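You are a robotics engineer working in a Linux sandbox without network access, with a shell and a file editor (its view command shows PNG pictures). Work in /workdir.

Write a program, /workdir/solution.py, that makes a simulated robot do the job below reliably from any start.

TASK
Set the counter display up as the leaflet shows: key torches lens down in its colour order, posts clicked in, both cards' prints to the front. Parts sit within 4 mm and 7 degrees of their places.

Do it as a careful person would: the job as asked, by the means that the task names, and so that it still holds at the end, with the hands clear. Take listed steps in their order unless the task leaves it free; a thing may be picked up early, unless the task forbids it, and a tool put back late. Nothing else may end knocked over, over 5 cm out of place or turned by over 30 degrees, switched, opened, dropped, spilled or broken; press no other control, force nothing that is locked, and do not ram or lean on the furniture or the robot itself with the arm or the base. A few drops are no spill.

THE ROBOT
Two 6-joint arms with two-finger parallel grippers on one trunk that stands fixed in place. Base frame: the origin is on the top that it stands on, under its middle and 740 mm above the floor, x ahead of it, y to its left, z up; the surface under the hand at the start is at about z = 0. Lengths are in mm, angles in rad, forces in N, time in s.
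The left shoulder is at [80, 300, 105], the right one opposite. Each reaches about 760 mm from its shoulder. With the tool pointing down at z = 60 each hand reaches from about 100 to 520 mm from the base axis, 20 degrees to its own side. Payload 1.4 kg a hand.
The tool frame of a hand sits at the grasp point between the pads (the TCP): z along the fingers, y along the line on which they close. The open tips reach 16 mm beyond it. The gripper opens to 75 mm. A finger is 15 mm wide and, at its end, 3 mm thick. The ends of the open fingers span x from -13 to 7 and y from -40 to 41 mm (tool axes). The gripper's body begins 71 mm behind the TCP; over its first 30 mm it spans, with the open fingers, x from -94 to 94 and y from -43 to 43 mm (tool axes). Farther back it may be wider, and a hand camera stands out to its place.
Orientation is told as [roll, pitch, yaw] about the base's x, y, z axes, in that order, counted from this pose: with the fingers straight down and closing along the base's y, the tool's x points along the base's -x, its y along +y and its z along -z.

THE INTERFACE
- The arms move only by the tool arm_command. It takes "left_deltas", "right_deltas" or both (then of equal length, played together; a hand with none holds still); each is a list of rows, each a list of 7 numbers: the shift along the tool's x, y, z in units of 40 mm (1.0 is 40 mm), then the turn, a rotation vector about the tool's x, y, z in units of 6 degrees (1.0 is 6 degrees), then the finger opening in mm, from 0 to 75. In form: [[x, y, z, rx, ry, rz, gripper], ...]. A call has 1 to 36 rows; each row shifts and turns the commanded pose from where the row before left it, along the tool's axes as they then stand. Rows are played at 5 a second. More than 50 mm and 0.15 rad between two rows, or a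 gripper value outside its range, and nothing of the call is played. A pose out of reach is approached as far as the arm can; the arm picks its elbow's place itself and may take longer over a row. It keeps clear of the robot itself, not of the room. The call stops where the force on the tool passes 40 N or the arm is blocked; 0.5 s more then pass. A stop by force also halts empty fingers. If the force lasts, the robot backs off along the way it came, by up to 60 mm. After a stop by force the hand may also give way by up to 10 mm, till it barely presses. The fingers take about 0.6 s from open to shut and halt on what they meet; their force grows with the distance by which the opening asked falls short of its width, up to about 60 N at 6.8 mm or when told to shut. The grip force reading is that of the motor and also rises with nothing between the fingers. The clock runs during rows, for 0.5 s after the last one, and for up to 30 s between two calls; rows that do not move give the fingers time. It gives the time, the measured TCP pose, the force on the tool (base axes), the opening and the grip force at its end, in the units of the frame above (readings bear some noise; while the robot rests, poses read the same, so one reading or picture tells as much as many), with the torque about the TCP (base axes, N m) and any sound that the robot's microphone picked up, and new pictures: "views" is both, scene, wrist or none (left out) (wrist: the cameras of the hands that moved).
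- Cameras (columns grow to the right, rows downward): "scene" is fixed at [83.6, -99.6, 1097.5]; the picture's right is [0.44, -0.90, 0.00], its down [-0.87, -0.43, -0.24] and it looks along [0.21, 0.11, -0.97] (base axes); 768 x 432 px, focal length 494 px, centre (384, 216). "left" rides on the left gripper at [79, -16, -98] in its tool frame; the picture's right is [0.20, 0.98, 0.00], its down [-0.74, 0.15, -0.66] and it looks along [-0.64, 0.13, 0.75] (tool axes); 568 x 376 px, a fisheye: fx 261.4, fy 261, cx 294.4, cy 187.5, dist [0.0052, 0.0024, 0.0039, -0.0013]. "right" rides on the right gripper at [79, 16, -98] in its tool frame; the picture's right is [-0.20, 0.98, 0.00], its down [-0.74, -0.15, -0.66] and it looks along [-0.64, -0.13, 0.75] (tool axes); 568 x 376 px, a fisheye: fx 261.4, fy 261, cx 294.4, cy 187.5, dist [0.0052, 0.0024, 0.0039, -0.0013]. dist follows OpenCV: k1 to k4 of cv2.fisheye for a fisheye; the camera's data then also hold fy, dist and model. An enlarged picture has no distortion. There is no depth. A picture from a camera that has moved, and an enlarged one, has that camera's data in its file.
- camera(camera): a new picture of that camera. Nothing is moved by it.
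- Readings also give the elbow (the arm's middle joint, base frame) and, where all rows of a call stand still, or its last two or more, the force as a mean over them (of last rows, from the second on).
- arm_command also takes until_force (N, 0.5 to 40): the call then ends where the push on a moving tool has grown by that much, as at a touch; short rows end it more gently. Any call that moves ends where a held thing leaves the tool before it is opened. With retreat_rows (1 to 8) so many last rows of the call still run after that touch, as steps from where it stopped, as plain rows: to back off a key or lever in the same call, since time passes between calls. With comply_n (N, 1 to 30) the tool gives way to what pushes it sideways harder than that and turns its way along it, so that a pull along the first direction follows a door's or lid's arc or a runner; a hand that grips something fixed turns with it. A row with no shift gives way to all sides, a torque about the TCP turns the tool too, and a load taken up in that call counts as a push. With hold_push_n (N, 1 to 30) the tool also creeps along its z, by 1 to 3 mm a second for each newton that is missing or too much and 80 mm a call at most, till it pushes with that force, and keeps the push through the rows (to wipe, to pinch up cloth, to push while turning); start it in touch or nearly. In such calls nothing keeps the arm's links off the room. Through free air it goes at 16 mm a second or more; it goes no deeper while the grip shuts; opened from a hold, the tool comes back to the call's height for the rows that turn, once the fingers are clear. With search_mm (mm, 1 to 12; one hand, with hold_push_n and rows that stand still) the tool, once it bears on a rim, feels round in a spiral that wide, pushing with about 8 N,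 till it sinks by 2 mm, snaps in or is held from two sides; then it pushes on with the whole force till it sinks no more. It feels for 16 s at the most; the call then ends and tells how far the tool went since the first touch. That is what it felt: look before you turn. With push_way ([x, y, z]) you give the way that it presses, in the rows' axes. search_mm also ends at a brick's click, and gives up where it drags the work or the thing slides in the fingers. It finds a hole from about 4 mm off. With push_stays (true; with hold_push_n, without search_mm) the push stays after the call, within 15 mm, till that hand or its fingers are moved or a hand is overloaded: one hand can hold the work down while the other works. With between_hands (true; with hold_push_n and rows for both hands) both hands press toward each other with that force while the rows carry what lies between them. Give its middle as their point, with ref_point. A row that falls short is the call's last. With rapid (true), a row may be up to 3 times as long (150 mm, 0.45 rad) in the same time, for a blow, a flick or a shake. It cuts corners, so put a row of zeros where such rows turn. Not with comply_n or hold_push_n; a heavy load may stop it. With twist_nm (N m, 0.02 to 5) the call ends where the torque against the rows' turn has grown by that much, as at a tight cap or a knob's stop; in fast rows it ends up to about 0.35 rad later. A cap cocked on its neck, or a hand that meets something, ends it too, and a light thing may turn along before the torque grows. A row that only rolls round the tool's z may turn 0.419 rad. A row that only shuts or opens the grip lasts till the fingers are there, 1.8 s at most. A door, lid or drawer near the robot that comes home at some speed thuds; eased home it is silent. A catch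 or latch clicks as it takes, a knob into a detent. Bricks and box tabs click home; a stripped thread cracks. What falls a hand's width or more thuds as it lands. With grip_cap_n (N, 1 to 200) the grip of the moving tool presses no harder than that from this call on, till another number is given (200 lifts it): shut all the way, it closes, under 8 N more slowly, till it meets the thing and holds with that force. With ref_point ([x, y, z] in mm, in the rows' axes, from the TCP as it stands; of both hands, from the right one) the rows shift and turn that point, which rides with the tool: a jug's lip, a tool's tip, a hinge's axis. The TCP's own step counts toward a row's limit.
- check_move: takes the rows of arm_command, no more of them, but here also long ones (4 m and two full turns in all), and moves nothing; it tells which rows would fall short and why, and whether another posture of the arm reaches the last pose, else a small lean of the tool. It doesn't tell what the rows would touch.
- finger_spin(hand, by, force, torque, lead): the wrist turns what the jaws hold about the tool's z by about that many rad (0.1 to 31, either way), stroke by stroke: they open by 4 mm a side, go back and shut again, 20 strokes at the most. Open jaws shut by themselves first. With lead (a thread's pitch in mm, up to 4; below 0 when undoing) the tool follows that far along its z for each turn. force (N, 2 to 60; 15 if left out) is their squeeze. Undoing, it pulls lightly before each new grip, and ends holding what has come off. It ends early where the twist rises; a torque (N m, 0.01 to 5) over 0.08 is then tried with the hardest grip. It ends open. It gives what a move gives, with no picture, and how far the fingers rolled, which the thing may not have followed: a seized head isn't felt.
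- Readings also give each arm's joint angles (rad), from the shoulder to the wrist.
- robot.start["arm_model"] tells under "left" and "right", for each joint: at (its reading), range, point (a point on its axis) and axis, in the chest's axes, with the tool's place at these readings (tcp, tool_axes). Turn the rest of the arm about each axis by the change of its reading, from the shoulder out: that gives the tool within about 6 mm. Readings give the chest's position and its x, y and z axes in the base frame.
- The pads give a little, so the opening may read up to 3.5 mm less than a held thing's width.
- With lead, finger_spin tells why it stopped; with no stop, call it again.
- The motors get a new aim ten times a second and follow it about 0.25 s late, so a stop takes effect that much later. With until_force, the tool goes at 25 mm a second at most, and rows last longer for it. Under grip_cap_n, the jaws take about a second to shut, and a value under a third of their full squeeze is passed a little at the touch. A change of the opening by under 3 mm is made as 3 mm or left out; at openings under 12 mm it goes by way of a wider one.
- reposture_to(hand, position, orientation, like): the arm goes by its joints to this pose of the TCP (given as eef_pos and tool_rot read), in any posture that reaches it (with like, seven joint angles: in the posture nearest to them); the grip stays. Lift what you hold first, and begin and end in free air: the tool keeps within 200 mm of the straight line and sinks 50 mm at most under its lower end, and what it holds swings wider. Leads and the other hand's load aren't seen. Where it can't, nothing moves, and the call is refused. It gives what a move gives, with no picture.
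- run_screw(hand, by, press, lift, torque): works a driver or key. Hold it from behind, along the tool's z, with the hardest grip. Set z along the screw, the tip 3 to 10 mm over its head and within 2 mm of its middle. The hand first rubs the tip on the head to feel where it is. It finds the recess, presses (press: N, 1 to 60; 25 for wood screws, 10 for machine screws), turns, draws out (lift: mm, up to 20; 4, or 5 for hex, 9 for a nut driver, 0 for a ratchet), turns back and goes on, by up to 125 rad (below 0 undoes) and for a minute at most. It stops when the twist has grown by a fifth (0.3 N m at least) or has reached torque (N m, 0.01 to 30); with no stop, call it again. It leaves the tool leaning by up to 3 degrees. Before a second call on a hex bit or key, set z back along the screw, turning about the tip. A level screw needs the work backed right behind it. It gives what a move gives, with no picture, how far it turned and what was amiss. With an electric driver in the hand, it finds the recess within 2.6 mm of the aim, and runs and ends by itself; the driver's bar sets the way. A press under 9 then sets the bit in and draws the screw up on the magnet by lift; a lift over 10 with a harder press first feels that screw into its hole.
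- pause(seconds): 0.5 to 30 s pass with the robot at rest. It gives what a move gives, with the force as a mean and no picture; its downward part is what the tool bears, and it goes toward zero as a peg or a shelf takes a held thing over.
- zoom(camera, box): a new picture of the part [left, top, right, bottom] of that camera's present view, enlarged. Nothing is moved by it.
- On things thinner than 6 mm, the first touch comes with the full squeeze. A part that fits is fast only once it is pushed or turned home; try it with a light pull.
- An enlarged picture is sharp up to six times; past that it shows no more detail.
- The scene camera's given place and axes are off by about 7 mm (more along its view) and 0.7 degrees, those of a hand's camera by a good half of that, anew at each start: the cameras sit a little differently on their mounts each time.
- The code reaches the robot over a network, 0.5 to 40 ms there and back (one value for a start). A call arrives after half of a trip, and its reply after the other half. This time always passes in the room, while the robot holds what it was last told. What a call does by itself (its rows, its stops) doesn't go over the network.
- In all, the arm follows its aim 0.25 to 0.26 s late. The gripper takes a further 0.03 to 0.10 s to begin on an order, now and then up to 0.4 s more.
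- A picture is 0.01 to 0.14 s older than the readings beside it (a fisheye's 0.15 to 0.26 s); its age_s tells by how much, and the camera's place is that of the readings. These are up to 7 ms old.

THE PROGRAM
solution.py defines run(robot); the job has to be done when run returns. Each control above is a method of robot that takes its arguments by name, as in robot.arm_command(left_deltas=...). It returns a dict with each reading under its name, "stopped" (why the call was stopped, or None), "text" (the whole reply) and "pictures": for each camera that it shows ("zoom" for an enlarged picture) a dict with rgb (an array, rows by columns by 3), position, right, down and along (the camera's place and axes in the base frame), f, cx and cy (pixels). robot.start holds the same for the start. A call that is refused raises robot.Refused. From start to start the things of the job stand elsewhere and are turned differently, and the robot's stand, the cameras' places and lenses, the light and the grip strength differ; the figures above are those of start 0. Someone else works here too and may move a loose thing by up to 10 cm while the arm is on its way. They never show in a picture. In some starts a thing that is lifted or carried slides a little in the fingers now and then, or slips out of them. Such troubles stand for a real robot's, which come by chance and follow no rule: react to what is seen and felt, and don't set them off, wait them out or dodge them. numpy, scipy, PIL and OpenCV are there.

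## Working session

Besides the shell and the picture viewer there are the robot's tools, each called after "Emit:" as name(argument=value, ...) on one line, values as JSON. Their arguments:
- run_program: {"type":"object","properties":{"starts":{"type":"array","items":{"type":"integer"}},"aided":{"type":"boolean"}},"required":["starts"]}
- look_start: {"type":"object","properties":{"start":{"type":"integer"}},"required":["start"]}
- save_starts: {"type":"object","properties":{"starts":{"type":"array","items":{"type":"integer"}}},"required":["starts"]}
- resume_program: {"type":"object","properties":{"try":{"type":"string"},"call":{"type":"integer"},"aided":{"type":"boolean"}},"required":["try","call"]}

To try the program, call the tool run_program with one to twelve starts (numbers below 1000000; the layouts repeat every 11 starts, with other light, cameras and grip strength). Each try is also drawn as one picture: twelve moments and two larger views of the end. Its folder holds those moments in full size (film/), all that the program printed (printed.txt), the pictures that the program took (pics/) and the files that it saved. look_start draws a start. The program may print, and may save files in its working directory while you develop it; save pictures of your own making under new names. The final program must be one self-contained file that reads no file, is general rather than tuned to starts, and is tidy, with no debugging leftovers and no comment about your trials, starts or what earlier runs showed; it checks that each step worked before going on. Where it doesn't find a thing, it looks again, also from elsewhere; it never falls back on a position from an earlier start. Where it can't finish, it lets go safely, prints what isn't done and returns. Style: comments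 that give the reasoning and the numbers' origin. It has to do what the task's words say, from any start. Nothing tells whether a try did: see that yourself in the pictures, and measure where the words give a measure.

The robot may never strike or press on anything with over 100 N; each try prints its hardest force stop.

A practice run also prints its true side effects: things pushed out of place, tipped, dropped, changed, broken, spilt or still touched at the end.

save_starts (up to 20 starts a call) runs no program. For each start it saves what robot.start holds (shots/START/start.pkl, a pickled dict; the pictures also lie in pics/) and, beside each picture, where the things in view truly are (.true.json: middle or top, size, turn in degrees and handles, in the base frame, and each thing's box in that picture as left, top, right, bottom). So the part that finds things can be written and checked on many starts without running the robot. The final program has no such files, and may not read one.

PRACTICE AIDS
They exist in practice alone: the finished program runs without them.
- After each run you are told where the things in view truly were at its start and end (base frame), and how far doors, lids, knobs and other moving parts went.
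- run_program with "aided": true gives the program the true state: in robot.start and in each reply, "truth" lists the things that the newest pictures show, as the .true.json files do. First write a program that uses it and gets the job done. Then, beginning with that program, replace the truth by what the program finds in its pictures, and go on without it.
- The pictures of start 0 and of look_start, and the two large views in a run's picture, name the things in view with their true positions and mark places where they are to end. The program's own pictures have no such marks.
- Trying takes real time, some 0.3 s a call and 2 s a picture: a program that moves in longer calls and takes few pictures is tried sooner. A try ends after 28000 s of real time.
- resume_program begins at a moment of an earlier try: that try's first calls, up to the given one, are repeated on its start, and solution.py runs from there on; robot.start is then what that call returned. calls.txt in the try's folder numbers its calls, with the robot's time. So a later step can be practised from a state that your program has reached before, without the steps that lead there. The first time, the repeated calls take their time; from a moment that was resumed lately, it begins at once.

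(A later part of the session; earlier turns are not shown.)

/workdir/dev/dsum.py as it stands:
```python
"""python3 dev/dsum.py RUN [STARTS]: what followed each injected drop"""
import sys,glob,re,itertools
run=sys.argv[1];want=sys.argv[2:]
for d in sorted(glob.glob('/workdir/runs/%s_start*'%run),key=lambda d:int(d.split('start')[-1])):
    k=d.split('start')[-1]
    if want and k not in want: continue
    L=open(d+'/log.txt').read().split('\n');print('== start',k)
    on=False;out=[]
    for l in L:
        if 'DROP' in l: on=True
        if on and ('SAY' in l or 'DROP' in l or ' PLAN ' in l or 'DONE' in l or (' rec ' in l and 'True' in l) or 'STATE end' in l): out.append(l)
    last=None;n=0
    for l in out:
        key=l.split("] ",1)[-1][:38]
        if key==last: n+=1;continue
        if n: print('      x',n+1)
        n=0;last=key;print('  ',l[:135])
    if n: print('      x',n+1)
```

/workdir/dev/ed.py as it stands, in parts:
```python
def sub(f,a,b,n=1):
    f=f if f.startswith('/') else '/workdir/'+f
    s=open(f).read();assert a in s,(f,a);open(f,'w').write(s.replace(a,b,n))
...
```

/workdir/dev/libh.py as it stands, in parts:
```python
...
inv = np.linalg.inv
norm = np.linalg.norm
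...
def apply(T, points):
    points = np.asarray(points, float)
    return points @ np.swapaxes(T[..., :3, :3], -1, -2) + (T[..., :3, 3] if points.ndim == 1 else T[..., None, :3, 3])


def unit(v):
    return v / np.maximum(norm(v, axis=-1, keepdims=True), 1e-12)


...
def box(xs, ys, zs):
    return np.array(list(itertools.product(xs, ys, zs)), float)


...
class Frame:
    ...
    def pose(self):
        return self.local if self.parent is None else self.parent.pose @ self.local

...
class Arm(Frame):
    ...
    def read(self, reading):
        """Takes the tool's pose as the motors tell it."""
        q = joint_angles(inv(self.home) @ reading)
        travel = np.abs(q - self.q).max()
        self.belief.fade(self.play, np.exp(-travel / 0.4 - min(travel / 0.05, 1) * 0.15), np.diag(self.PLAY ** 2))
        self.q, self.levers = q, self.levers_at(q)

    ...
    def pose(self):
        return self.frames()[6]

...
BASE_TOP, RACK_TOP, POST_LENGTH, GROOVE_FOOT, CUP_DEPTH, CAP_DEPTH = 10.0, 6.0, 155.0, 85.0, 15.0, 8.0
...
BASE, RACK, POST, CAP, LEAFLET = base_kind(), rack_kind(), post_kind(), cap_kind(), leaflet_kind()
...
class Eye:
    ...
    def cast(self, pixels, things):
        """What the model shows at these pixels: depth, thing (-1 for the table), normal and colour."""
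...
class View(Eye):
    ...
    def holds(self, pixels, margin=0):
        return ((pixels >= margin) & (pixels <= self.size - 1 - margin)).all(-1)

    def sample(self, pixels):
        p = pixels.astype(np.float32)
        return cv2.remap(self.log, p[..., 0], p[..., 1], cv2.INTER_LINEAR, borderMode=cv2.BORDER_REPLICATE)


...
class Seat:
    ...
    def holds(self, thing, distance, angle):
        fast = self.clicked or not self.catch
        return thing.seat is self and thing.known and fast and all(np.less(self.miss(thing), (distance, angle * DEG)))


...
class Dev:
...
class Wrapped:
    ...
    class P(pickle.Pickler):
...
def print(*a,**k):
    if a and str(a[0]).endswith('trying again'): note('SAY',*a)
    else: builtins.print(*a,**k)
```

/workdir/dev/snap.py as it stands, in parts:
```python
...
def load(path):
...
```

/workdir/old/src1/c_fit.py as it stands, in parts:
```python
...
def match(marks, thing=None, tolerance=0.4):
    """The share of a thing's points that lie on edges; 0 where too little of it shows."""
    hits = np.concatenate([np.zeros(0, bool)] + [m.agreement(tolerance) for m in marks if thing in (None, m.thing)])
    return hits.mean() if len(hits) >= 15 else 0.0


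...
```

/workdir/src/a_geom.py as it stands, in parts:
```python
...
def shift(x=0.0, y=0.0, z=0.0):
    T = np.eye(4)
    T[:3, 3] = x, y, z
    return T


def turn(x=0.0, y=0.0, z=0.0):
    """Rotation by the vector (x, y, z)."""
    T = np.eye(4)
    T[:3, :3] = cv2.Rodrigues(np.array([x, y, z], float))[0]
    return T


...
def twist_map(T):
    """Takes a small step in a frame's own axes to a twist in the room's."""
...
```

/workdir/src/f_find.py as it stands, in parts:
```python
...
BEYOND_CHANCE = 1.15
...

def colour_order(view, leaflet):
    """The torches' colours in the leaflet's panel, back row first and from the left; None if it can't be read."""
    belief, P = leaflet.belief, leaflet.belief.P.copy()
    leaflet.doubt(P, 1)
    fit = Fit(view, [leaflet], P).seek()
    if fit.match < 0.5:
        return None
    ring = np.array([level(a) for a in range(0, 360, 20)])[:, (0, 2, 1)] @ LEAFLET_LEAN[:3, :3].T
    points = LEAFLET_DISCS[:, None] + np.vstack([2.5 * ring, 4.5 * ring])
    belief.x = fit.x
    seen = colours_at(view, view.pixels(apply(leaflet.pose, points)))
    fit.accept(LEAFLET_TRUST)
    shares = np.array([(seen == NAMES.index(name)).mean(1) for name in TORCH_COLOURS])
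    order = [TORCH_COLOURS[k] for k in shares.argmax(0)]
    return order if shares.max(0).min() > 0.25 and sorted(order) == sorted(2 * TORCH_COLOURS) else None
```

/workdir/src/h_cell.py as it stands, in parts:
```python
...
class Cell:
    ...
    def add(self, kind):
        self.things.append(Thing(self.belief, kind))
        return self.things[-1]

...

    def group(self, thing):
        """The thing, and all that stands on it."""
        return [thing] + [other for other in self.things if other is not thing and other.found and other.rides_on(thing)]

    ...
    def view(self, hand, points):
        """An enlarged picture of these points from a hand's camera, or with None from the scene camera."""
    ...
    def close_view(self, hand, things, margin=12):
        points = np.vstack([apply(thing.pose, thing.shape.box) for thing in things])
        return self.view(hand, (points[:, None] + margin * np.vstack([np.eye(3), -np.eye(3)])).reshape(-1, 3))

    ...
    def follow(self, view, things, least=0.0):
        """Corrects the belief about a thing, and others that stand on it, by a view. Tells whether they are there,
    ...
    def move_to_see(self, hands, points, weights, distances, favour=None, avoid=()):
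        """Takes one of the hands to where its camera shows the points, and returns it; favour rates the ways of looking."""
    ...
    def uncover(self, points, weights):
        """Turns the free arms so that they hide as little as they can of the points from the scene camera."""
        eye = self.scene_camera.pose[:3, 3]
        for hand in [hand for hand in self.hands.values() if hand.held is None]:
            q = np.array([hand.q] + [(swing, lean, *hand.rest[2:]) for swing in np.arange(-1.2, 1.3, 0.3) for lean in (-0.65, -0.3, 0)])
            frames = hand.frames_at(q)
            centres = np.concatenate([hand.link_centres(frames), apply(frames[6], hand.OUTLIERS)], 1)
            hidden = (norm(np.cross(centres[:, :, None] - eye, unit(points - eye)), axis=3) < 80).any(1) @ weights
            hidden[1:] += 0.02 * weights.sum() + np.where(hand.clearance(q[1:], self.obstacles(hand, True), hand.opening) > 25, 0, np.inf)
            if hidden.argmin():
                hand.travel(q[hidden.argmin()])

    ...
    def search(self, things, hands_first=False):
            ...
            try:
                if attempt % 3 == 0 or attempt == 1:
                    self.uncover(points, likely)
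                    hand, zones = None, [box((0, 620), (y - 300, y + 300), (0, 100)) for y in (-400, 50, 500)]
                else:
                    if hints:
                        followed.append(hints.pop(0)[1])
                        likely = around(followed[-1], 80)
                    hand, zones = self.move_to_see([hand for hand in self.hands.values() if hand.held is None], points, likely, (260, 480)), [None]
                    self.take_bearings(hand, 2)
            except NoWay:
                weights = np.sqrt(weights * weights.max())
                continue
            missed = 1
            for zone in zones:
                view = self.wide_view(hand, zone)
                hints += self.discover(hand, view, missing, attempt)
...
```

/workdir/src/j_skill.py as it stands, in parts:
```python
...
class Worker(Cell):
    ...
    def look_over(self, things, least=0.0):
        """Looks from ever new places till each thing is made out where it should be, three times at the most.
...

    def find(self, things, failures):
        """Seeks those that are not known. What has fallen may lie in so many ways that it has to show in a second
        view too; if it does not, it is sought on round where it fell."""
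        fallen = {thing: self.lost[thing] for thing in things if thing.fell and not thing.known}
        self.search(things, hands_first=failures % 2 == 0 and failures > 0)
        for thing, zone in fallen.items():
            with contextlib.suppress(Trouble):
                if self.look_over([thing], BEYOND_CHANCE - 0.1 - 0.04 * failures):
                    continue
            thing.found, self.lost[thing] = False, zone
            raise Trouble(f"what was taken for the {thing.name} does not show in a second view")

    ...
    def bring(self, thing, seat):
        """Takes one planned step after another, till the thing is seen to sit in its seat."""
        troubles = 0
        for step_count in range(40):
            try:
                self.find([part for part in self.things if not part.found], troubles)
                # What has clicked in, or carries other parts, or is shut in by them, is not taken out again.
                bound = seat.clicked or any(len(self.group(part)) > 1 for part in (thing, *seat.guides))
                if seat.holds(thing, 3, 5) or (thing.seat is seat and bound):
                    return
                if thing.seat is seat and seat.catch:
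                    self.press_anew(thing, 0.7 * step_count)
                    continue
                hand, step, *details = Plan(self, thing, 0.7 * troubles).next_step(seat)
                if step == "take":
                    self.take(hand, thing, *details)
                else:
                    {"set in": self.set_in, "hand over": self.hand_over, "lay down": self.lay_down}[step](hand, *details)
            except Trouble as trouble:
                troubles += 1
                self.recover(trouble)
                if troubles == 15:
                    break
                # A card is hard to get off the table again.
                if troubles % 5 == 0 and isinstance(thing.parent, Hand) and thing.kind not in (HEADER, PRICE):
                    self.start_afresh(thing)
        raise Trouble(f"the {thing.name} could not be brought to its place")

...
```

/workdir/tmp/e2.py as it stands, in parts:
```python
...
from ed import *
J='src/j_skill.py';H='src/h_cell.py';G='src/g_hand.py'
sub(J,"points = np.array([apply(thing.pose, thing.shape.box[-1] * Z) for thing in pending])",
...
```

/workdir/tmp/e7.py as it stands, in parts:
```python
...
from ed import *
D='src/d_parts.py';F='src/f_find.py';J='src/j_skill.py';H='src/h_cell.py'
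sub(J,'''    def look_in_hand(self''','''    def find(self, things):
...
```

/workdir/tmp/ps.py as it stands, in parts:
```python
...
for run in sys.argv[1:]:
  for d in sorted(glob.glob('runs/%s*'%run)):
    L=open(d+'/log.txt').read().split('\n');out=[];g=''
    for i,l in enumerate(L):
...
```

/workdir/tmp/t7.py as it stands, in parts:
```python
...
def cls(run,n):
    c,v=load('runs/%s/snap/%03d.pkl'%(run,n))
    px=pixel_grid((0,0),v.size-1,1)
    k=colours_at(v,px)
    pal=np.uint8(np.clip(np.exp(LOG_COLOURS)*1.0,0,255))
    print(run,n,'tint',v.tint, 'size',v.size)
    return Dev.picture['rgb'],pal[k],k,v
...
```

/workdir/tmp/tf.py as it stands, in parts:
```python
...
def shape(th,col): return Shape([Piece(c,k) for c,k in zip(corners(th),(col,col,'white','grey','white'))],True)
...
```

View /workdir/dev/v.png

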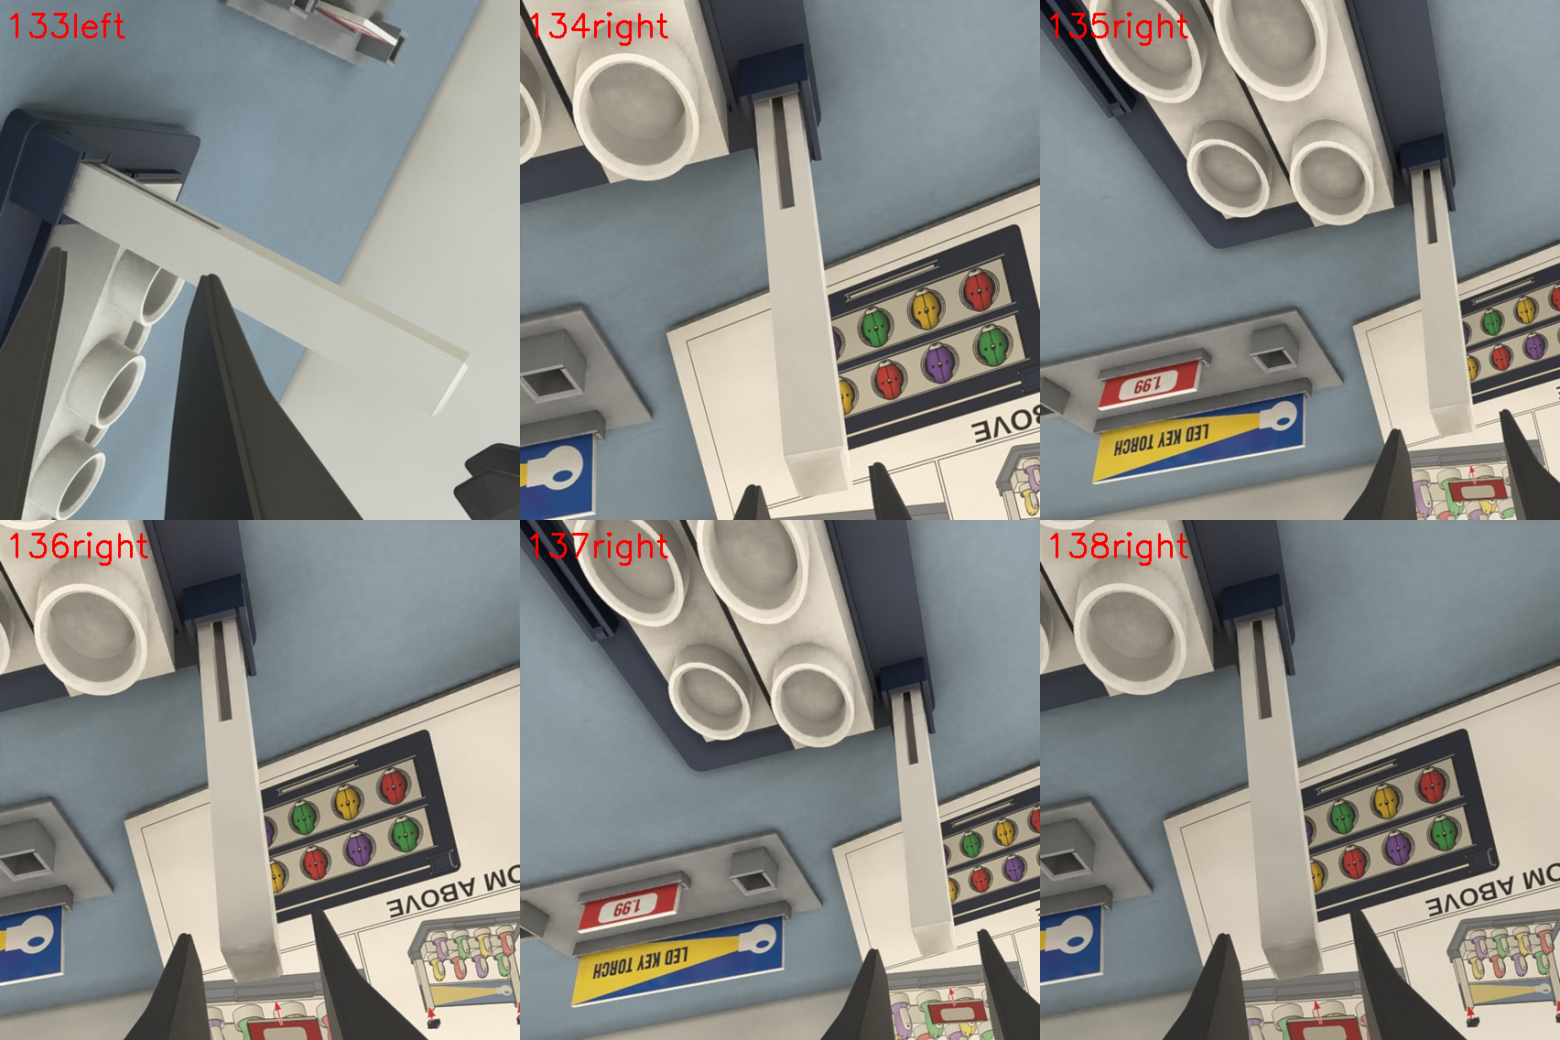

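```bash
cd /workdir; grep -n "POST_LENGTH\b.*=\|GROOVE_FOOT.*=" src/d_parts.py | head -3; grep -n "def versus" -A14 dev/hooks.py; grep -n "def box" -A6 src/a_geom.py; cat src/b_belief.py | sed -n 20,105p; cat src/k_job.py
```

```text
10:BASE_TOP, RACK_TOP, POST_LENGTH, GROOVE_FOOT, CUP_DEPTH, CAP_DEPTH = 10.0, 6.0, 155.0, 85.0, 15.0, 8.0
65:def versus(t):
66-    n='key torch' if 'torch' in t.name else TRUE.get(t.name,t.name);c=[x for x in Dev.truth or [] if x['name']==n]
67-    if not c: return ''
68-    x=min(c,key=lambda x:norm(x['centre']-t.centre));y=np.arctan2(t.pose[1,0],t.pose[0,0])/DEG
69-    return 'vs truth %s'%(t.centre-x['centre']).round(1)+('' if 'torch' in n else ' yaw %.1f tilt %s'%((y-x['yaw']+180)%360-180,x['tilt']))
70-
71-def _named():
72-    G=globals();N={}
73-    for k,v in G.items():
74-        if isinstance(v,type) and v.__module__==Belief.__module__: N['class',k]=v
75-    for v in list(G.values())+list(TORCHES.values()):
76-        if isinstance(v,Kind): N['kind',v.name]=v;N['shape',v.name]=v.shape
77-    return N
78-def save(name=None):
79-    c=Dev.cell;os.makedirs('state',exist_ok=True);ids={id(v):k for k,v in _named().items()};ids[id(c.robot)]=('robot',)
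118:def box(xs, ys, zs):
119-    return np.array(list(itertools.product(xs, ys, zs)), float)
120-
121-
122-class Piece:
123-    """A convex solid of one colour: its planes, and its edges with their two faces."""
124-
    def fade(self, part, keep, covariance):
        """Keeps a share of what is known of some errors; the rest is drawn anew with that covariance."""
        self.x[part] *= keep
        self.P[part] *= keep
        self.P[:, part] *= keep
        self.P[part, part] += (1 - keep ** 2) * covariance


def spread(xy, z, lean, yaw):
    """Standard deviations of a pose, from mm and degrees."""
    return np.array([xy, xy, z, lean * DEG, lean * DEG, yaw * DEG])


# How far a thing may have gone unseen: on the table, in a seat, and in the fingers (the tool's axes).
NUDGED = spread(4, 0.02, 0.02, 4)
ASKEW = spread(4, 3, 3, 4)  # fallen on something else
LIFTED = spread(0.7, 3, 1.5, 1)
SPUN = spread(0.7, 3, 1.5, 8)  # a round foot in a cup
CAUGHT = spread(0.2, 0.1, 0.4, 0.3)  # a post that has clicked in
SLID = np.array([3, 0.5, 3, 1.5 * DEG, 5 * DEG, 1.5 * DEG])


class Frame:
    """An uncertain pose that may ride on a parent's."""

    def __init__(self, belief, home, sigma, parent=None):
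        self.belief, self.home, self.parent = belief, home, parent
        self.part, self.found = belief.add(sigma), True

    @property
    def local(self):
        return self.home @ from_vector(self.belief.x[self.part])

    @property
    def pose(self):
        return self.local if self.parent is None else self.parent.pose @ self.local

    def twists(self):
        """How the pose moves with each of the belief's errors (6 x errors, in the room's axes)."""
        A = np.zeros((6, len(self.belief.x))) if self.parent is None else self.parent.twists()
        A[:, self.part] = twist_map(self.pose)
        return A

    def rides_on(self, other):
        return self is other or (self.parent is not None and self.parent.rides_on(other))

    @property
    def known(self):
        return self.found and (self.parent is None or self.parent.known)


class Thing(Frame):
    """A loose part of some kind. Its slack is how far it may have gone unseen from where it is believed."""

    def __init__(self, belief, kind):
        super().__init__(belief, np.eye(4), np.ones(6))
        self.kind, self.shape, self.name = kind, kind.shape, kind.name
        self.found, self.slack, self.seat, self.fell = False, np.eye(6), None, False

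    @property
    def centre(self):
        return apply(self.pose, self.shape.centre)

    def covariance(self, sigma, about=None):
        """Deviations along and about a frame (else the room's axes at the thing's middle), as a covariance."""
        B = twist_map(inv(self.pose) @ (shift(*self.centre) if about is None else about)) * sigma
        return B @ B.T

    def put(self, pose, sigma, slack, parent=None, about=None):
        """Forgets where the thing was; from now on it is at this pose, on the table or on a parent."""
        self.parent, self.home = parent, pose if parent is None else inv(parent.pose) @ pose
        self.found, self.seat = True, None
        self.belief.fade(self.part, 0.0, np.zeros((6, 6)))
        self.belief.P[self.part, self.part] = self.covariance(sigma, about)
        self.slack = self.covariance(slack, about)

    def doubt(self, P, times):
        P[self.part, self.part] += times ** 2 * self.slack

    @property
    def stack(self):
        """The thing and all that it stands on, the lowest first."""
        return (self.parent.stack if isinstance(self.parent, Thing) else []) + [self]

    def blocks(self):
        return placed(self.pose, self.kind.blocks)
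# ----------------------------------------------------------------------------
# The job
# ----------------------------------------------------------------------------
class Job(Worker):
    def __init__(self, robot):
        super().__init__(robot)
        self.leaflet, self.rack, self.base = self.add(LEAFLET), self.add(RACK), self.add(BASE)
        self.tall_step, self.low_step = self.add(TALL_STEP), self.add(LOW_STEP)
        self.torches = [self.add(kind) for kind in 2 * list(TORCHES.values())]
        self.caps = [self.add(CAP), self.add(CAP)]
        self.posts, self.header, self.price = [self.add(POST), self.add(POST)], self.add(HEADER), self.add(PRICE)
        for thing, x, y, depth in ((self.posts[0], -100, 0, 20), (self.posts[1], 100, 0, 20), (self.header, 0, 52, 14), (self.price, 0, 0, 10)):
            # The posts stand upright on their feet; a card may lean by 5 degrees in its slot.
            foot, leaning = shift(x, y, RACK_TOP), np.array([1, 1, 1, 1 if x else 2, 1, 1])
            thing.put(foot, spread(0.3, 0.05, 0.4, 0.2) * leaning, spread(0.5, 0.3, 1.3, 0.5) * leaning, self.rack, foot)
            thing.seat = Seat(self.rack, thing.home, depth)
        self.order, self.places = None, []

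    def survey(self):
        for hand in self.hands.values():
            hand.rise()
            self.calibrate(hand)
            hand.park()
        loose = [thing for thing in self.things if thing.parent is None]
        unsure = [self.low_step, self.tall_step] + self.torches + self.caps
        self.find_all(loose)
        # An arm's errors come apart only in views from several postures.
        for hand in 2 * [self.left, self.right]:
            points = np.array([thing.centre for thing in loose])
            with contextlib.suppress(NoWay):
                self.move_to_see([hand], points, self.random.uniform(0.2, 1, len(loose)), (220, 380))
                self.take_bearings(hand, 3)
        # A print may pass for a small part when it is seen from one place, but hardly from a second one.
        for _ in range(3):
            with contextlib.suppress(Trouble):
                self.look_over(unsure)
            unsure = [thing for thing in unsure if not thing.known]
            self.find_all(loose)

    def find_all(self, things):
        self.search(things)
        # Other work begins some way to the left of the job's things.
        self.far_left = max(self.leaflet.centre[1] + 420, max(thing.centre[1] for thing in things) + 130)

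    def read_leaflet(self):
        readings, hand = [], None
        for attempt in range(12):
            order = colour_order(self.close_view(hand, [Fixture(LEAFLET.sketch, self.leaflet.pose)], 25), self.leaflet)
            if order and order in readings:
                self.order = order
                self.places = self.seats()
                return
            readings.append(order)
            if attempt % 4 == 3:
                self.lose(self.leaflet)
                self.search([self.leaflet])
            points, inward = apply(self.leaflet.pose, LEAFLET_DISCS), (self.leaflet.pose @ LEAFLET_LEAN)[:3, 1]
            with contextlib.suppress(NoWay):
                hand = self.move_to_see(self.hands.values(), points, np.ones(8), (200, 450), lambda along: along @ inward)
                self.wide_view(hand)
        raise Trouble("the leaflet's colours could not be read twice alike")

    def base_costs(self, poses, foot, small):
        """What the base costs at these poses: for the work of the arm with that foot, and for want of room.

        An arm reaches all seats well with the base 320 mm off and turned 65 degrees from facing it: the fingers
        have to lean along the header card to get high enough, and the wrist leans outward much better than aside."""
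        out = poses[:, :3, 3] - foot
        facing = np.arccos((unit(out) * poses[:, :3, 1]).sum(1).clip(-1, 1)) / DEG
        work = ((norm(out, axis=1) - 320) / 40) ** 2 + ((facing - 65) / 12) ** 2
        work += ((-np.sign(foot[1]) * np.arctan2(out[:, 1], out[:, 0]) / DEG - 20) / 25) ** 2
        # The hand leans toward the same end of the header card at the rack as at the base.
        at_rack = unit(self.rack.pose[:3, 3] - foot) @ self.rack.pose[:3, 0]
        work += 20 * np.minimum(0, (unit(out) * poses[:, :3, 0]).sum(1) * at_rack) ** 2
        # The hand needs room round the display. A part nearer than 40 mm is cleared away, at a price.
        crowding = shortfall(room(BASE, poses, self.thing_blocks([self.base] + small)), 25, 130)
        crowding += shortfall(room(BASE, poses, self.fixed_blocks()), 15, 50)
        gaps = np.array([room(BASE, poses, thing.blocks()) for thing in small])
        return work, crowding + np.minimum(shortfall(gaps, 40, 75), 4).sum(0)

    def place_base(self):
        """Brings the base to a good place for the arm that is nearer to the rack."""
        foot = min((hand.local[:3, 3] for hand in self.hands.values()), key=lambda foot: norm(foot - self.rack.centre))
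        random, n = self.random, 1500
        reach, bearing = random.normal(325, 50, n), -np.sign(foot[1]) * random.uniform(-20, 75, n) * DEG
        yaws = bearing + (random.choice((-1, 1), n) * random.normal(65, 16, n) - 90) * DEG
        places = on_table(foot[0] + reach * np.cos(bearing), foot[1] + reach * np.sin(bearing), yaws)
        small = [self.low_step, self.tall_step] + self.torches + self.caps
        for attempt in range(12):
            try:
                self.put_all_down()
                self.search([self.base] + small)
                work, crowding = self.base_costs(places, foot, small)
                # One grasp may not turn the base far enough, so a place may also serve as a stage on the way.
                onward = np.where(np.cos(yaws[:, None] - yaws) > 0.6, work + crowding, np.inf).min(1) + 4 + attempt
                costs = np.minimum(work + crowding, onward + crowding / 2)
                cost, *move = self.best_move(self.base, places, costs, 0.2 * attempt)
                stay = not cost < np.sum(self.base_costs(self.base.pose[None], foot, small)) - 1.5 - 0.5 * attempt
                goal = self.base.pose if stay else move[2]
                in_the_way = [thing for thing in small if room(BASE, goal[None], thing.blocks())[0] < 40]
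                if in_the_way:
                    self.clear_away(random.choice(in_the_way), placed(goal, BASE.blocks), 0.2 * attempt)
                elif stay:
                    return
                else:
                    self.move(self.base, *move)
            except Trouble as trouble:
                self.recover(trouble)

    def seats(self):
        """The seats in the leaflet's order, each with the parts that fit it."""
        # The low step goes first: beside the tall one there would be no room for a finger.
        seats = [(Seat(self.base, shift(0, y, BASE_TOP), 4.8), [step]) for step, y in ((self.low_step, -29.1), (self.tall_step, 20.9))]
        for (step, x), colour in zip(itertools.product((self.tall_step, self.low_step), CUPS), self.order):
            seats.append((Seat(step, shift(x, 0, step.shape.box[-1, 2] - CUP_DEPTH), CUP_DEPTH),
                          [torch for torch in self.torches if torch.kind is TORCHES[colour]]))
        sockets = [Seat(self.base, shift(x, 59.05, BASE_TOP), 20, catch=2) for x in (-100, 100)]
        seats += [(socket, [post]) for socket, post in zip(sockets, self.posts)]
        seats.append((Seat(self.base, shift(0, 59.05, BASE_TOP + GROOVE_FOOT), POST_LENGTH - GROOVE_FOOT, self.posts), [self.header]))
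        seats += [(Seat(post, shift(z=POST_LENGTH - CAP_DEPTH), CAP_DEPTH), self.caps) for post in self.posts]
        return seats + [(Seat(self.base, shift(0, -63.2, BASE_TOP), 9.7), [self.price])]

    def fill(self, seat, parts):
        free = [part for part in parts if part.seat is seat] or [part for part in parts if part.seat is None or part.parent is self.rack]
        part = min(free, key=lambda part: norm(part.centre - seat.pose[:3, 3]) - 1000 * isinstance(part.parent, Hand))
        if part in (self.header, self.price) and part.parent is self.rack:
            self.draw_rack_near()
        self.bring(part, seat)

    def draw_rack_near(self):
        """A card is taken with the fingers in its plane, which shortens the reach; if need be the rack is drawn nearer."""
        seats = {parts[0]: seat for seat, parts in self.places if parts[0] in (self.header, self.price)}
        for attempt in range(5):
            try:
                self.put_all_down()
                self.search([self.rack])
                x, y, yaw = self.random.normal((-50, 0, 0), (50, 50, 0.35), (800, 3)).T
                places = shift(*self.rack.pose[:2, 3]) @ on_table(x, y, yaw) @ turn(z=yaw_of(self.rack.pose))
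                costs = np.zeros(len(places) + 1)
                for other in [other for other in seats if other.parent is self.rack]:
                    plan = Plan(self, other, without=[self.rack])
                    plan.aim_for(seats[other])
                    poses = np.array([self.rack.pose, *places]) @ other.local
                    # A grasp in which the card can't be set in still leaves the dearer way by the other hand.
                    costs += np.min([(plan.taking(hand, poses) + np.minimum(plan.finish[hand], 25)).min(1)
                                     for hand in self.hands.values()], 0)
                if costs[0] < min(costs.min() + 5, 14 + 8 * attempt):
                    break
                gaps = room(RACK, places, self.fixed_blocks() + self.thing_blocks([self.rack]))
                costs = costs[1:] + shortfall(gaps, 12, 50) + np.hypot(x, y) / 50 + np.abs(yaw) * 3
                self.move(self.rack, *self.best_move(self.rack, places, costs, 0.7 * attempt)[1:])
            except Trouble as trouble:
                self.recover(trouble)

    def return_rack(self):
        if self.rack not in self.origins:
            return
        home = self.origins[self.rack]
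        for attempt in range(6):
            try:
                self.put_all_down()
                self.search([self.rack])
                distance, angle = apart(self.rack.pose, home)
                if distance < 25 and angle < 12 * DEG:
                    return
                x, y, yaw = self.random.normal(0, (8, 8, 0.05), (100, 3)).T
                self.move(self.rack, *self.best_move(self.rack, home @ on_table(x, y, yaw), np.hypot(x, y) / 5, 0.7 * attempt)[1:])
            except Trouble as trouble:
                self.recover(trouble)
        raise Trouble("the rack is not back in its place")

    def undone(self, places, distance=4, angle=7):
        return [parts[0].name for seat, parts in places if not any(seat.holds(part, distance, angle) for part in parts)]

    def complete(self, places):
        """Fills the seats in their order, then looks them all over, since a finger may have brushed an earlier part."""
        for _ in range(4):
            for seat, parts in places:
                self.fill(seat, parts)
            try:
                self.look_over([part for seat, parts in places for part in parts if part.seat is seat])
                if not self.undone(places, 3, 5):
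                    return
            except Trouble as trouble:
                self.recover(trouble)

    def work(self):
        self.survey()
        self.read_leaflet()
        self.place_base()
        # The steps are looked over while they can still be taken, and the torches before the posts bar the way to them.
        self.complete(self.places[:2])
        self.complete(self.places[:10])
        try:
            for seat, parts in self.places[10:]:
                self.fill(seat, parts)
        finally:
            self.return_rack()
        self.complete(self.places)

    def withdraw(self):
        """Leaves both hands empty and clear of the work."""
        for step in (self.put_all_down, self.left.park, self.right.park):
            for _ in range(3):
                try:
                    step()
                    break
                except Trouble as trouble:
                    self.recover(trouble)


def run(robot):
    job = Job(robot)
    try:
        job.work()
    except Trouble as trouble:
        print(f"Stopped: {trouble}.")
    job.withdraw()
    undone = job.undone(job.places) if job.places else ["all parts"]
    print("Not in place: " + ", ".join(undone) if undone else "The display is set up.")
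```

```bash
cd /workdir; cat > tmp/t9.py <<'E'
import sys;sys.path.insert(0,'dev')
from snap import *
import glob
Dev.quiet=True
def ridges(view, post):
    eye=apply(inv(post.pose),view.camera.pose[:3,3])
    heights=np.linspace(GROOVE_FOOT+6,POST_LENGTH-6,14)
    res=[]
    for zs in (heights,POST_LENGTH-heights):
        pixels=view.pixels(apply(post.pose,box([9*np.sign(eye[0])],np.linspace(-4.5,4.5,10),zs)))
        shows=(view.holds(pixels)&(view.cast(pixels,view.scene)[1]==view.scene.index(post))).reshape(10,-1).all(0)
        light=view.sample(pixels.reshape(10,-1,2)).mean(2)[:,shows]
        res.append(np.ptp(np.median(light,1)) if shows.sum()>3 else np.nan)
    return res,abs(unit(eye-post.shape.centre)[0]),norm(eye-post.shape.centre)
for run in sys.argv[1:]:
  for d in sorted(glob.glob('runs/%s*'%run)):
    L=open(d+'/log.txt').read().split('\n');seen=set();print(d);k=0
    for l in L:
        m=re.match(r'\[(\d+) .*fit (left|right) post match',l)
        if not m or int(m[1]) in seen: continue
        n=int(m[1]);seen.add(n);k+=1
        if k>22: break
        try: c,v=load('%s/snap/%03d.pkl'%(d,n))
        except FileNotFoundError: continue
        ps=[t for t in c.things if t.name=='post' and t.known];p=min(ps,key=lambda t:norm(v.pixels(t.centre)-v.size/2))
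        if not c.follow(v,[p]): print('   ',n,'unseen');continue
        r,cos,dist=ridges(v,p)
        print('   ',n,m[2][0],'held' if p.parent in c.hands.values() else 'lies' if p.parent is None else 'seat','top %.2f foot %.2f cos %.2f d %d'%(*r,cos,dist))
E
python3 tmp/t9.py 041_start24 041_start25 041_start28 037_start134 2>&1 | cut -c1-100
```

```text
runs/041_start24
    87 r seat top 0.14 foot 0.09 cos 0.09 d 160
    88 r held top 0.46 foot 0.11 cos 0.10 d 138
    93 r lies top 0.41 foot 0.21 cos 0.13 d 344
    94 r lies top 0.14 foot nan cos 0.09 d 196
    95 r lies top 0.18 foot nan cos 0.08 d 179
    96 r held top 0.43 foot nan cos 0.08 d 164
    98 r held top 0.72 foot nan cos 0.08 d 164
    99 l held top 0.50 foot 0.15 cos 0.06 d 314
    100 r held top 0.77 foot nan cos 0.08 d 165
    101 l held top 0.51 foot 0.11 cos 0.06 d 314
    102 r held top 0.78 foot nan cos 0.08 d 164
    103 l seat top 0.23 foot 0.27 cos 0.06 d 318
    104 r seat top 0.23 foot 0.33 cos 0.08 d 163
    105 r seat top 0.71 foot nan cos 0.98 d 149
    106 r held top 0.61 foot nan cos 0.99 d 124
    111 r lies top nan foot 0.86 cos 0.80 d 377
    112 r lies top 0.14 foot 0.18 cos 0.03 d 191
    113 r lies top 0.12 foot 0.32 cos 0.04 d 180
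    114 r held top nan foot 0.12 cos 0.08 d 173
    115 r held top nan foot 0.12 cos 0.08 d 173
    116 l held top 0.08 foot 0.67 cos 0.85 d 165
    117 l held top 0.18 foot 0.69 cos 0.78 d 147
runs/041_start25
    82 r seat top 0.15 foot 0.07 cos 0.10 d 190
    83 r held top 0.17 foot 0.08 cos 0.12 d 165
    85 unseen
    86 unseen
    88 unseen
    93 r lies top 0.09 foot 0.50 cos 0.76 d 330
    94 r lies top 0.52 foot 0.33 cos 0.09 d 177
    95 r lies top 0.07 foot 0.11 cos 0.13 d 150
    96 unseen
    98 unseen
    99 l held top 0.00 foot 0.60 cos 0.48 d 285
    100 unseen
    101 l held top 0.00 foot 0.60 cos 0.49 d 283
    102 unseen
    103 unseen
    104 unseen
    106 l seat top 0.13 foot 0.15 cos 0.11 d 261
    108 r seat top 0.10 foot 0.23 cos 0.11 d 190
    110 r seat top 0.07 foot 0.12 cos 0.10 d 190
    112 r seat top 0.02 foot 0.69 cos 0.64 d 189
    114 unseen
    116 unseen
runs/041_start28
    88 r seat top 0.09 foot 0.11 cos 0.10 d 187
    89 r held top 0.07 foot 0.08 cos 0.11 d 161
    90 unseen
    92 unseen
    94 unseen
    269 r lies top 0.64 foot nan cos 0.77 d 373
    270 r lies top 0.07 foot 0.30 cos 0.10 d 184
    271 r lies top 0.19 foot 0.28 cos 0.12 d 157
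    272 r held top nan foot 0.16 cos 0.13 d 134
    273 r held top nan foot 0.05 cos 0.13 d 135
    274 l held top nan foot 0.03 cos 0.44 d 465
    275 r seat top nan foot nan cos 0.95 d 429
    276 l held top nan foot 0.04 cos 0.44 d 466
    277 r seat top nan foot nan cos 0.95 d 429
    278 unseen
    279 unseen
    281 r seat top 0.07 foot 0.14 cos 0.09 d 185
    282 r held top 0.13 foot 0.32 cos 0.10 d 160
    284 unseen
    285 unseen
    287 unseen
    292 r lies top 0.23 foot 0.08 cos 0.49 d 257
runs/037_start134
    223 r seat top 0.11 foot 0.15 cos 0.09 d 177
    224 r held top 0.08 foot 0.10 cos 0.11 d 152
    225 r held top 0.08 foot 0.09 cos 0.11 d 152
    226 l held top 0.13 foot 0.13 cos 0.07 d 245
    227 r held top 0.11 foot 0.09 cos 0.11 d 152
    228 l held top 0.12 foot 0.13 cos 0.07 d 246
    229 r held top 0.10 foot 0.08 cos 0.11 d 152
    230 l seat top 0.08 foot 0.14 cos 0.06 d 260
    231 r seat top 0.57 foot nan cos 0.12 d 146
    233 r seat top 0.32 foot 0.14 cos 0.11 d 150
    234 r held top nan foot 0.12 cos 0.13 d 131
    235 r held top nan foot 0.14 cos 0.13 d 131
    236 l held top nan foot 0.03 cos 0.30 d 285
    237 r held top nan foot 0.14 cos 0.13 d 131
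    238 l held top nan foot 0.03 cos 0.30 d 287
    239 r held top nan foot 0.15 cos 0.13 d 131
    240 l seat top 0.49 foot 0.03 cos 0.29 d 301
    241 r seat top 0.13 foot 0.13 cos 0.09 d 175
    305 r seat top 0.17 foot 0.11 cos 0.11 d 231
    306 r seat top nan foot nan cos 0.70 d 322
```

```bash
cd /workdir; grep -n "def twist_map" -A10 src/a_geom.py; python3 - <<'E'
import sys;sys.path.insert(0,'dev')
from ed import *
sub('src/b_belief.py','''    def doubt(self, P, times):
        P[self.part, self.part] += times ** 2 * self.slack
''','''    def turn_over(self, T):
        """Takes the thing to lie the other way round, by a turn that leaves its outline where it is."""
        belief, A = self.belief, twist_map(inv(T))
        self.home, belief.x[self.part] = self.local @ T, 0
        belief.P[self.part] = A @ belief.P[self.part]
        belief.P[:, self.part] = belief.P[:, self.part] @ A.T

    def doubt(self, P, times):
        P[self.part, self.part] += times ** 2 * self.slack
''')
sub('src/f_find.py','''def colour_order(view, leaflet):''','''def grooved_at_top(view, post):
    """Whether a view shows the groove in the half that is taken for the post's top. Across a narrow face the
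    brightness varies by 0.25 to 0.8 (in logarithms) where the groove is, and by under 0.2 in the plain half."""
    eye = apply(inv(post.pose), view.camera.pose[:3, 3]) - post.shape.centre
    heights, ranges = np.linspace(GROOVE_FOOT + 6, POST_LENGTH - 6, 14), []
    for zs in (heights, POST_LENGTH - heights):
        pixels = view.pixels(apply(post.pose, box([9 * np.sign(eye[0])], np.linspace(-4.5, 4.5, 10), zs)))
        shows = (view.holds(pixels) & (view.cast(pixels, view.scene)[1] == view.scene.index(post))).reshape(10, -1).all(0)
        light = view.sample(pixels.reshape(10, -1, 2)).mean(2)
        ranges.append(np.ptp(np.median(light[:, shows], 1)) if shows.sum() > 3 else 0.15)
    return abs(unit(eye)[0]) > 0.4 and ranges[0] > ranges[1] + 0.13


def colour_order(view, leaflet):''')
sub('src/j_skill.py','''    def find(self, things, failures):''','''    def tell_ends(self, post):
        """A post's outline is the same either way up, so after a fall a hand looks for the end with the grooves."""
        used = []

        def favour(along):
            return np.abs(along @ post.pose[:3, 0]) * np.min([np.ones(len(along))] + [norm(along - way, axis=1) for way in used], 0)

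        for _ in range(4):
            points = apply(post.pose, box([0], [0], (30, 60, 95, 125)))
            try:
                hand = self.move_to_see(self.free_hands(), points, np.ones(4), (150, 340), favour)
            except NoWay:
                return
            used.append(hand.camera.pose[:3, 2])
            view = self.close_view(hand, [post], 20)
            for _ in range(2):
                if self.follow(view, [post]) and grooved_at_top(view, post):
                    return
                post.turn_over(shift(z=POST_LENGTH) @ turn(y=np.pi))

    def find(self, things, failures):''')
sub('src/j_skill.py','''            with contextlib.suppress(Trouble):
                if self.look_over([thing], BEYOND_CHANCE''','''            with contextlib.suppress(Trouble):
                if thing.kind is POST:
                    self.tell_ends(thing)
                if self.look_over([thing], BEYOND_CHANCE''')
sub('src/j_skill.py','''                if thing.seat is seat and seat.catch:
                    self.press_anew''','''                if thing.seat is seat and seat.catch and thing.fell:
                    self.tell_ends(thing)
                if thing.seat is seat and seat.catch and thing.pose[2, 2] > 0:
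                    self.press_anew''')
sub('src/j_skill.py','''self.move_to_see([hand for hand in self.hands.values() if hand.held is None], points''','''self.move_to_see(self.free_hands(), points''')
sub('src/h_cell.py','''self.move_to_see([hand for hand in self.hands.values() if hand.held is None], points''','''self.move_to_see(self.free_hands(), points''')
sub('src/h_cell.py','''        for hand in [hand for hand in self.hands.values() if hand.held is None]:''','''        for hand in self.free_hands():''')
sub('src/h_cell.py','''    def group(self, thing):''','''    def free_hands(self):
        return [hand for hand in self.hands.values() if hand.held is None]

    def group(self, thing):''')
E
python3 dev/dsum.py 041 27 22 26 32 | cut -c1-170 | awk '/== start/{n=0} {n++; if(n<62) print}'
```

```text
109:def twist_map(T):
110-    """Takes a small step in a frame's own axes to a twist in the room's."""
111-    R, (x, y, z) = T[:3, :3], T[:3, 3]
112-    M = np.zeros((6, 6))
113-    M[:3, :3] = M[3:, 3:] = R
114-    M[:3, 3:] = np.array([[0, -z, y], [z, 0, -x], [-y, x, 0]]) @ R
115-    return M
116-
117-
118-def box(xs, ys, zs):
119-    return np.array(list(itertools.product(xs, ys, zs)), float)
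== start 22
   [86 c167 364s] DROP post (378 -234 44 | -2 0 -74)
   [86 c168 365s] DROP did not leave
   [95 c192 411s] SAY the pictures disagree on where the post is; trying again
   [95 c192 411s] PLAN post right set in cost 7.6 at (173 -56 37 | 3 0 12) 
   [104 c218 454s] SAY the pictures disagree on where the post is; trying again
   [104 c218 455s] PLAN post right set in cost 14.6 at (171 -56 36 | 3 0 13) 
   [111 c250 495s] DONE post miss 0.0 0.0 vs truth [-2.3 -0.9 -0.5] yaw 0.9 tilt 0
   [111 c250 496s] PLAN post right take cost 3.3 at (423 -464 6 | 0 0 -82) (-5 0 144 | 180 24 180)
   [114 c261 516s] PLAN post right set in cost 2.0 at (423 -465 42 | 1 -0 -82) 
   [114 c262 518s] DROP post (449 -443 75 | 4 -5 -72)
   [114 c263 519s] SAY the post has left the right hand; trying again
   [116 c267 526s] PLAN post right take cost 4.4 at (422 -464 6 | -0 0 -82) (-5 0 144 | 180 24 180)
   [119 c275 540s] PLAN post right set in cost 2.5 at (421 -464 41 | 0 -0 -82) 
   [126 c303 590s] DONE post miss 0.0 0.0 vs truth [193.5  40.4  -0.5] yaw 0.9 tilt 0
   [126 c303 636s] PLAN header card right take cost 0.4 at (461 -358 6 | 0 0 -82) (-6 0 62 | 180 30 180)
   [129 c312 661s] PLAN header card right set in cost 0.2 at (460 -360 31 | -0 0 -83) 
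   [129 c313 664s] DROP header card (374 -112 140 | -0 1 -21)
   [129 c314 664s] SAY the header card has left the right hand; trying again
   [149 c340 788s]   rec right header card [ 473. -155.   16.] True match 0.93 colour 0.78 (414 -159 20 | -2 13 -32)
   [150 c342 792s] PLAN header card right take cost 2.0 at (415 -160 20 | -2 13 -32) (-6 0 62 | 180 30 180)
   [153 c350 803s] PLAN header card right set in cost 0.4 at (414 -161 49 | -2 13 -32) 
   [161 c378 853s] DONE header card miss 0.5 0.1 vs truth [-2.5 -1.6 -0.2] yaw -0.3 tilt 0
   [161 c378 873s] PLAN price card right take cost 0.0 at (409 -366 6 | 0 0 -83) (-4 0 42 | 180 20 180)
   [164 c386 892s] PLAN price card right set in cost 0.0 at (408 -367 27 | 0 0 -83) 
   [164 c387 894s] DROP price card (399 -278 51 | 1 -0 -49)
   [164 c388 895s] SAY the price card has left the right hand; trying again
   [170 c397 981s]   rec scene price card [ 373. -326.   10.] True match 0.31 colour 0.96 (364 -329 11 | 114 7 95)
   [171 c399 994s] SAY no grasp brings the price card to its place; trying again
      x 2
   [171 c399 1003s] PLAN price card right take cost 45.8 at (364 -329 -0 | 74 3 95) (-35 20 17 | 90 0 0)
   [174 c411 1025s] SAY the fingers shut to 0 mm on the price card, not to 34 mm; trying again
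   [174 c411 1032s] SAY no grasp brings the price card to its place; trying again
      x 11
== start 26
   [100 c228 544s] DROP post (327 31 60 | -1 0 -89)
   [100 c229 545s] SAY the post has left the right hand; trying again
   [115 c248 678s]   rec left post [311.  -8.   7.] True match 0.94 colour 0.81 (318 -38 10 | 75 8 -152)
   [116 c250 695s] PLAN post right take cost 7.7 at (318 -38 9 | 75 8 -153) (0 11 80 | 0 66 -90)
   [119 c260 714s] PLAN post right hand over cost 5.3 at (312 -60 92 | 110 7 -157) 
   [121 c265 730s] SAY the post is not where it was; trying again
   [121 c265 731s] PLAN post right hand over cost 5.8 at (233 -130 129 | 75 9 152) 
   [123 c271 752s] SAY the post is not where it was; trying again
   [123 c271 752s] PLAN post right hand over cost 6.0 at (194 -196 196 | 90 -5 148) 
   [125 c277 773s] SAY the post has moved; trying again
   [125 c277 775s] PLAN post right hand over cost 6.1 at (239 -86 117 | 38 14 175) 
   [129 c292 802s] PLAN post left set in cost 2.3 at (349 -9 93 | 37 22 171) 
   [137 c319 867s] DONE post miss 0.0 0.1 vs truth [-7.3 -2.2 -0.5] yaw -0.6 tilt 0
   [137 c319 868s] PLAN post right take cost 0.7 at (429 -271 6 | 0 -0 -90) (0 -5 144 | 180 24 -90)
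   [140 c327 885s] PLAN post right set in cost 0.7 at (430 -271 39 | 0 0 -90) 
   [140 c328 888s] DROP post (269 -125 70 | 0 0 -90)
   [140 c329 889s] SAY the post has left the right hand; trying again
   [166 c365 1157s]   rec right post [ 220. -150.    7.] True match 0.95 colour 0.76 (301 -158 7 | 90 0 -92)
   [167 c368 1180s] PLAN post right take cost 19.3 at (301 -159 7 | 90 0 -92) (0 14 12 | 90 -90 0)
   [170 c378 1195s] PLAN post right hand over cost 10.1 at (300 -158 35 | 89 -0 -92) 
   [174 c391 1221s] PLAN post left set in cost 4.2 at (341 -225 105 | 64 28 -165) 
   [181 c419 1275s] DONE post miss 0.0 0.1 vs truth [  -5.7 -202.1   -0.5] yaw -0.5 tilt 0
   [181 c419 1309s] PLAN header card right take cost 0.4 at (481 -171 6 | 1 -0 -90) (6 0 62 | 180 30 0)
   [184 c427 1340s] PLAN header card right set in cost 0.1 at (481 -175 32 | 0 -1 -90) 
   [190 c442 1378s] DROP header card (266 -26 160 | -0 0 -89)
   [190 c443 1379s] SAY the header card has left the right hand; trying again
   [191 c446 1384s] DONE header card miss 0.2 0.2 vs truth [-7.4 -2.   0.1] yaw -0.4 tilt 0
   [191 c446 1416s] PLAN price card right take cost 0.0 at (429 -171 6 | 0 0 -90) (4 0 42 | 180 20 0)
   [194 c455 1442s] PLAN price card right set in cost 0.0 at (430 -173 30 | -0 0 -90) 
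   [194 c456 1445s] DROP price card (414 -113 83 | 8 5 -85)
   [194 c457 1446s] SAY the price card has left the right hand; trying again
   [253 c538 1696s]   rec left price card [254. -98.  17.] True match 0.92 colour 0.33 (248 -77 54 | 91 3 -89)
   [256 c545 1713s] SAY what was taken for the price card does not show in a second view; trying again
   [340 c657 2007s] SAY not found: price card; trying again
   [423 c758 2286s]   rec scene price card [448. -48.  10.] True match 0.71 colour 0.81 (444 -30 19 | 117 -9 9)
   [427 c765 2298s] SAY no grasp brings the price card to its place; trying again
      x 12
== start 27
   [97 c201 399s] DROP post (444 -397 64 | 2 -3 -56)
   [97 c202 400s] SAY the post has left the right hand; trying again
   [104 c212 464s]   rec scene post [ 421. -390.   67.] True match 0.91 colour 0.80 (450 -427 -0 | 0 0 121)
   [107 c216 472s] PLAN post right take cost 1.9 at (450 -427 0 | 0 0 121) (0 5 144 | 180 24 90)
   [110 c226 484s] PLAN post right set in cost 0.6 at (449 -424 28 | 0 0 122) 
   [117 c255 534s] DONE post miss 0.0 0.1 vs truth [ 2.7 -6.  -0.5] yaw 0.6 tilt 0
   [117 c255 534s] PLAN post right take cost 7.8 at (542 -659 6 | -0 -0 -61) (-7 0 140 | 180 60 180)
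   [119 c265 547s] PLAN post right set in cost 4.7 at (540 -658 39 | -1 0 -61) 
   [119 c266 550s] DROP post (449 -410 81 | -0 0 -43)
   [119 c267 551s] SAY the post has left the right hand; trying again
   [150 c311 785s]   rec right post [ 224. -363.   67.] True match 0.97 colour 0.34 (314 -421 9 | -165 90 -23)
   [151 c313 804s] SAY no grasp brings the post to its place; trying again
      x 14
== start 32
   [143 c233 602s] DROP post (511 -390 78 | -6 2 -95)
   [143 c234 603s] SAY the post has left the right hand; trying again
   [217 c322 1166s]   rec right post [ 516. -303.    9.] True match 0.76 colour 0.86 (518 -388 18 | 87 -35 -172)
   [218 c324 1180s] PLAN post right take cost 22.0 at (520 -380 18 | 93 -33 -178) (17 0 5 | 0 -75 0)
   [221 c335 1195s] PLAN post right hand over cost 12.6 at (519 -377 34 | 91 -35 -176) 
   [225 c349 1228s] PLAN post left set in cost 5.0 at (329 95 158 | 86 -28 -92) 
   [234 c396 1325s] DONE post miss 0.0 0.0 vs truth [-1.9 -1.3 -0.5] yaw 179.5 tilt 0
   [234 c396 1326s] PLAN post right take cost 5.4 at (524 -606 6 | -0 -0 -109) (0 -6 141 | 180 48 -90)
   [236 c406 1340s] PLAN post right set in cost 3.0 at (521 -606 39 | -1 -0 -109) 
   [236 c407 1343s] DROP post (525 -538 89 | -5 -12 -74)
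   [236 c408 1344s] SAY the post has left the right hand; trying again
   [250 c427 1407s]   rec right post [ 484. -470.    9.] True match 0.93 colour 0.98 (479 -551 7 | 90 0 175)
   [251 c429 1411s] PLAN post right take cost 9.7 at (479 -551 7 | 90 0 175) (0 16 94 | 180 -54 -90)
   [254 c441 1427s] PLAN post right set in cost 3.7 at (474 -552 38 | 90 -0 175) 
   [264 c489 1519s] DONE post miss 0.0 0.0 vs truth [186.5 -69.   -0.5] yaw 179.3 tilt 0
   [267 c504 1584s] PLAN header card right take cost 0.2 at (458 -567 6 | 1 -0 -99) (-6 0 62 | 180 30 180)
   [270 c513 1603s] PLAN header card right set in cost 0.0 at (456 -569 34 | 1 0 -99) 
   [270 c514 1605s] DROP header card (473 -404 125 | 0 0 -64)
   [270 c515 1606s] SAY the header card has left the right hand; trying again
   [287 c536 1688s]   rec right header card [ 518. -458.    2.] True match 0.96 colour 0.68 (484 -455 7 | -94 2 -77)
   [288 c538 1693s] PLAN header card right take cost 26.0 at (484 -455 8 | -94 2 -77) (-8 -19 30 | 90 0 150)
   [291 c551 1708s] PLAN header card right hand over cost 14.8 at (480 -457 36 | -93 2 -77) 
   [295 c567 1741s] PLAN header card left hand over cost 4.8 at (146 -16 120 | -27 10 57) 
   [299 c583 1769s] PLAN header card right set in cost 0.4 at (223 28 131 | -24 -13 101) 
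   [307 c608 1808s] DONE header card miss 0.2 0.1 vs truth [-2.2 -2.3 -0.1] yaw -0.8 tilt 0
   [307 c608 1822s] PLAN price card right take cost 0.0 at (406 -559 6 | -0 0 -99) (-4 0 42 | 180 20 180)
   [310 c616 1834s] PLAN price card right set in cost 0.0 at (404 -560 28 | 0 0 -99) 
   [310 c617 1835s] DROP price card (400 -480 55 | -0 1 -72)
   [310 c618 1836s] SAY the price card has left the right hand; trying again
   [312 c623 1847s]   rec scene price card [ 399. -500.    2.] True match 0.97 colour 0.90 (382 -503 10 | -82 -13 -69)
   [315 c627 1855s] PLAN price card right take cost 36.3 at (383 -504 10 | -82 -13 -69) (-3 -20 17 | 90 0 165)
   [318 c637 1867s] SAY no grasp brings the price card to its place; trying again
      x 14
   [318 c637 1875s] SAY no place to lay the price card down; trying again
      x 12
```

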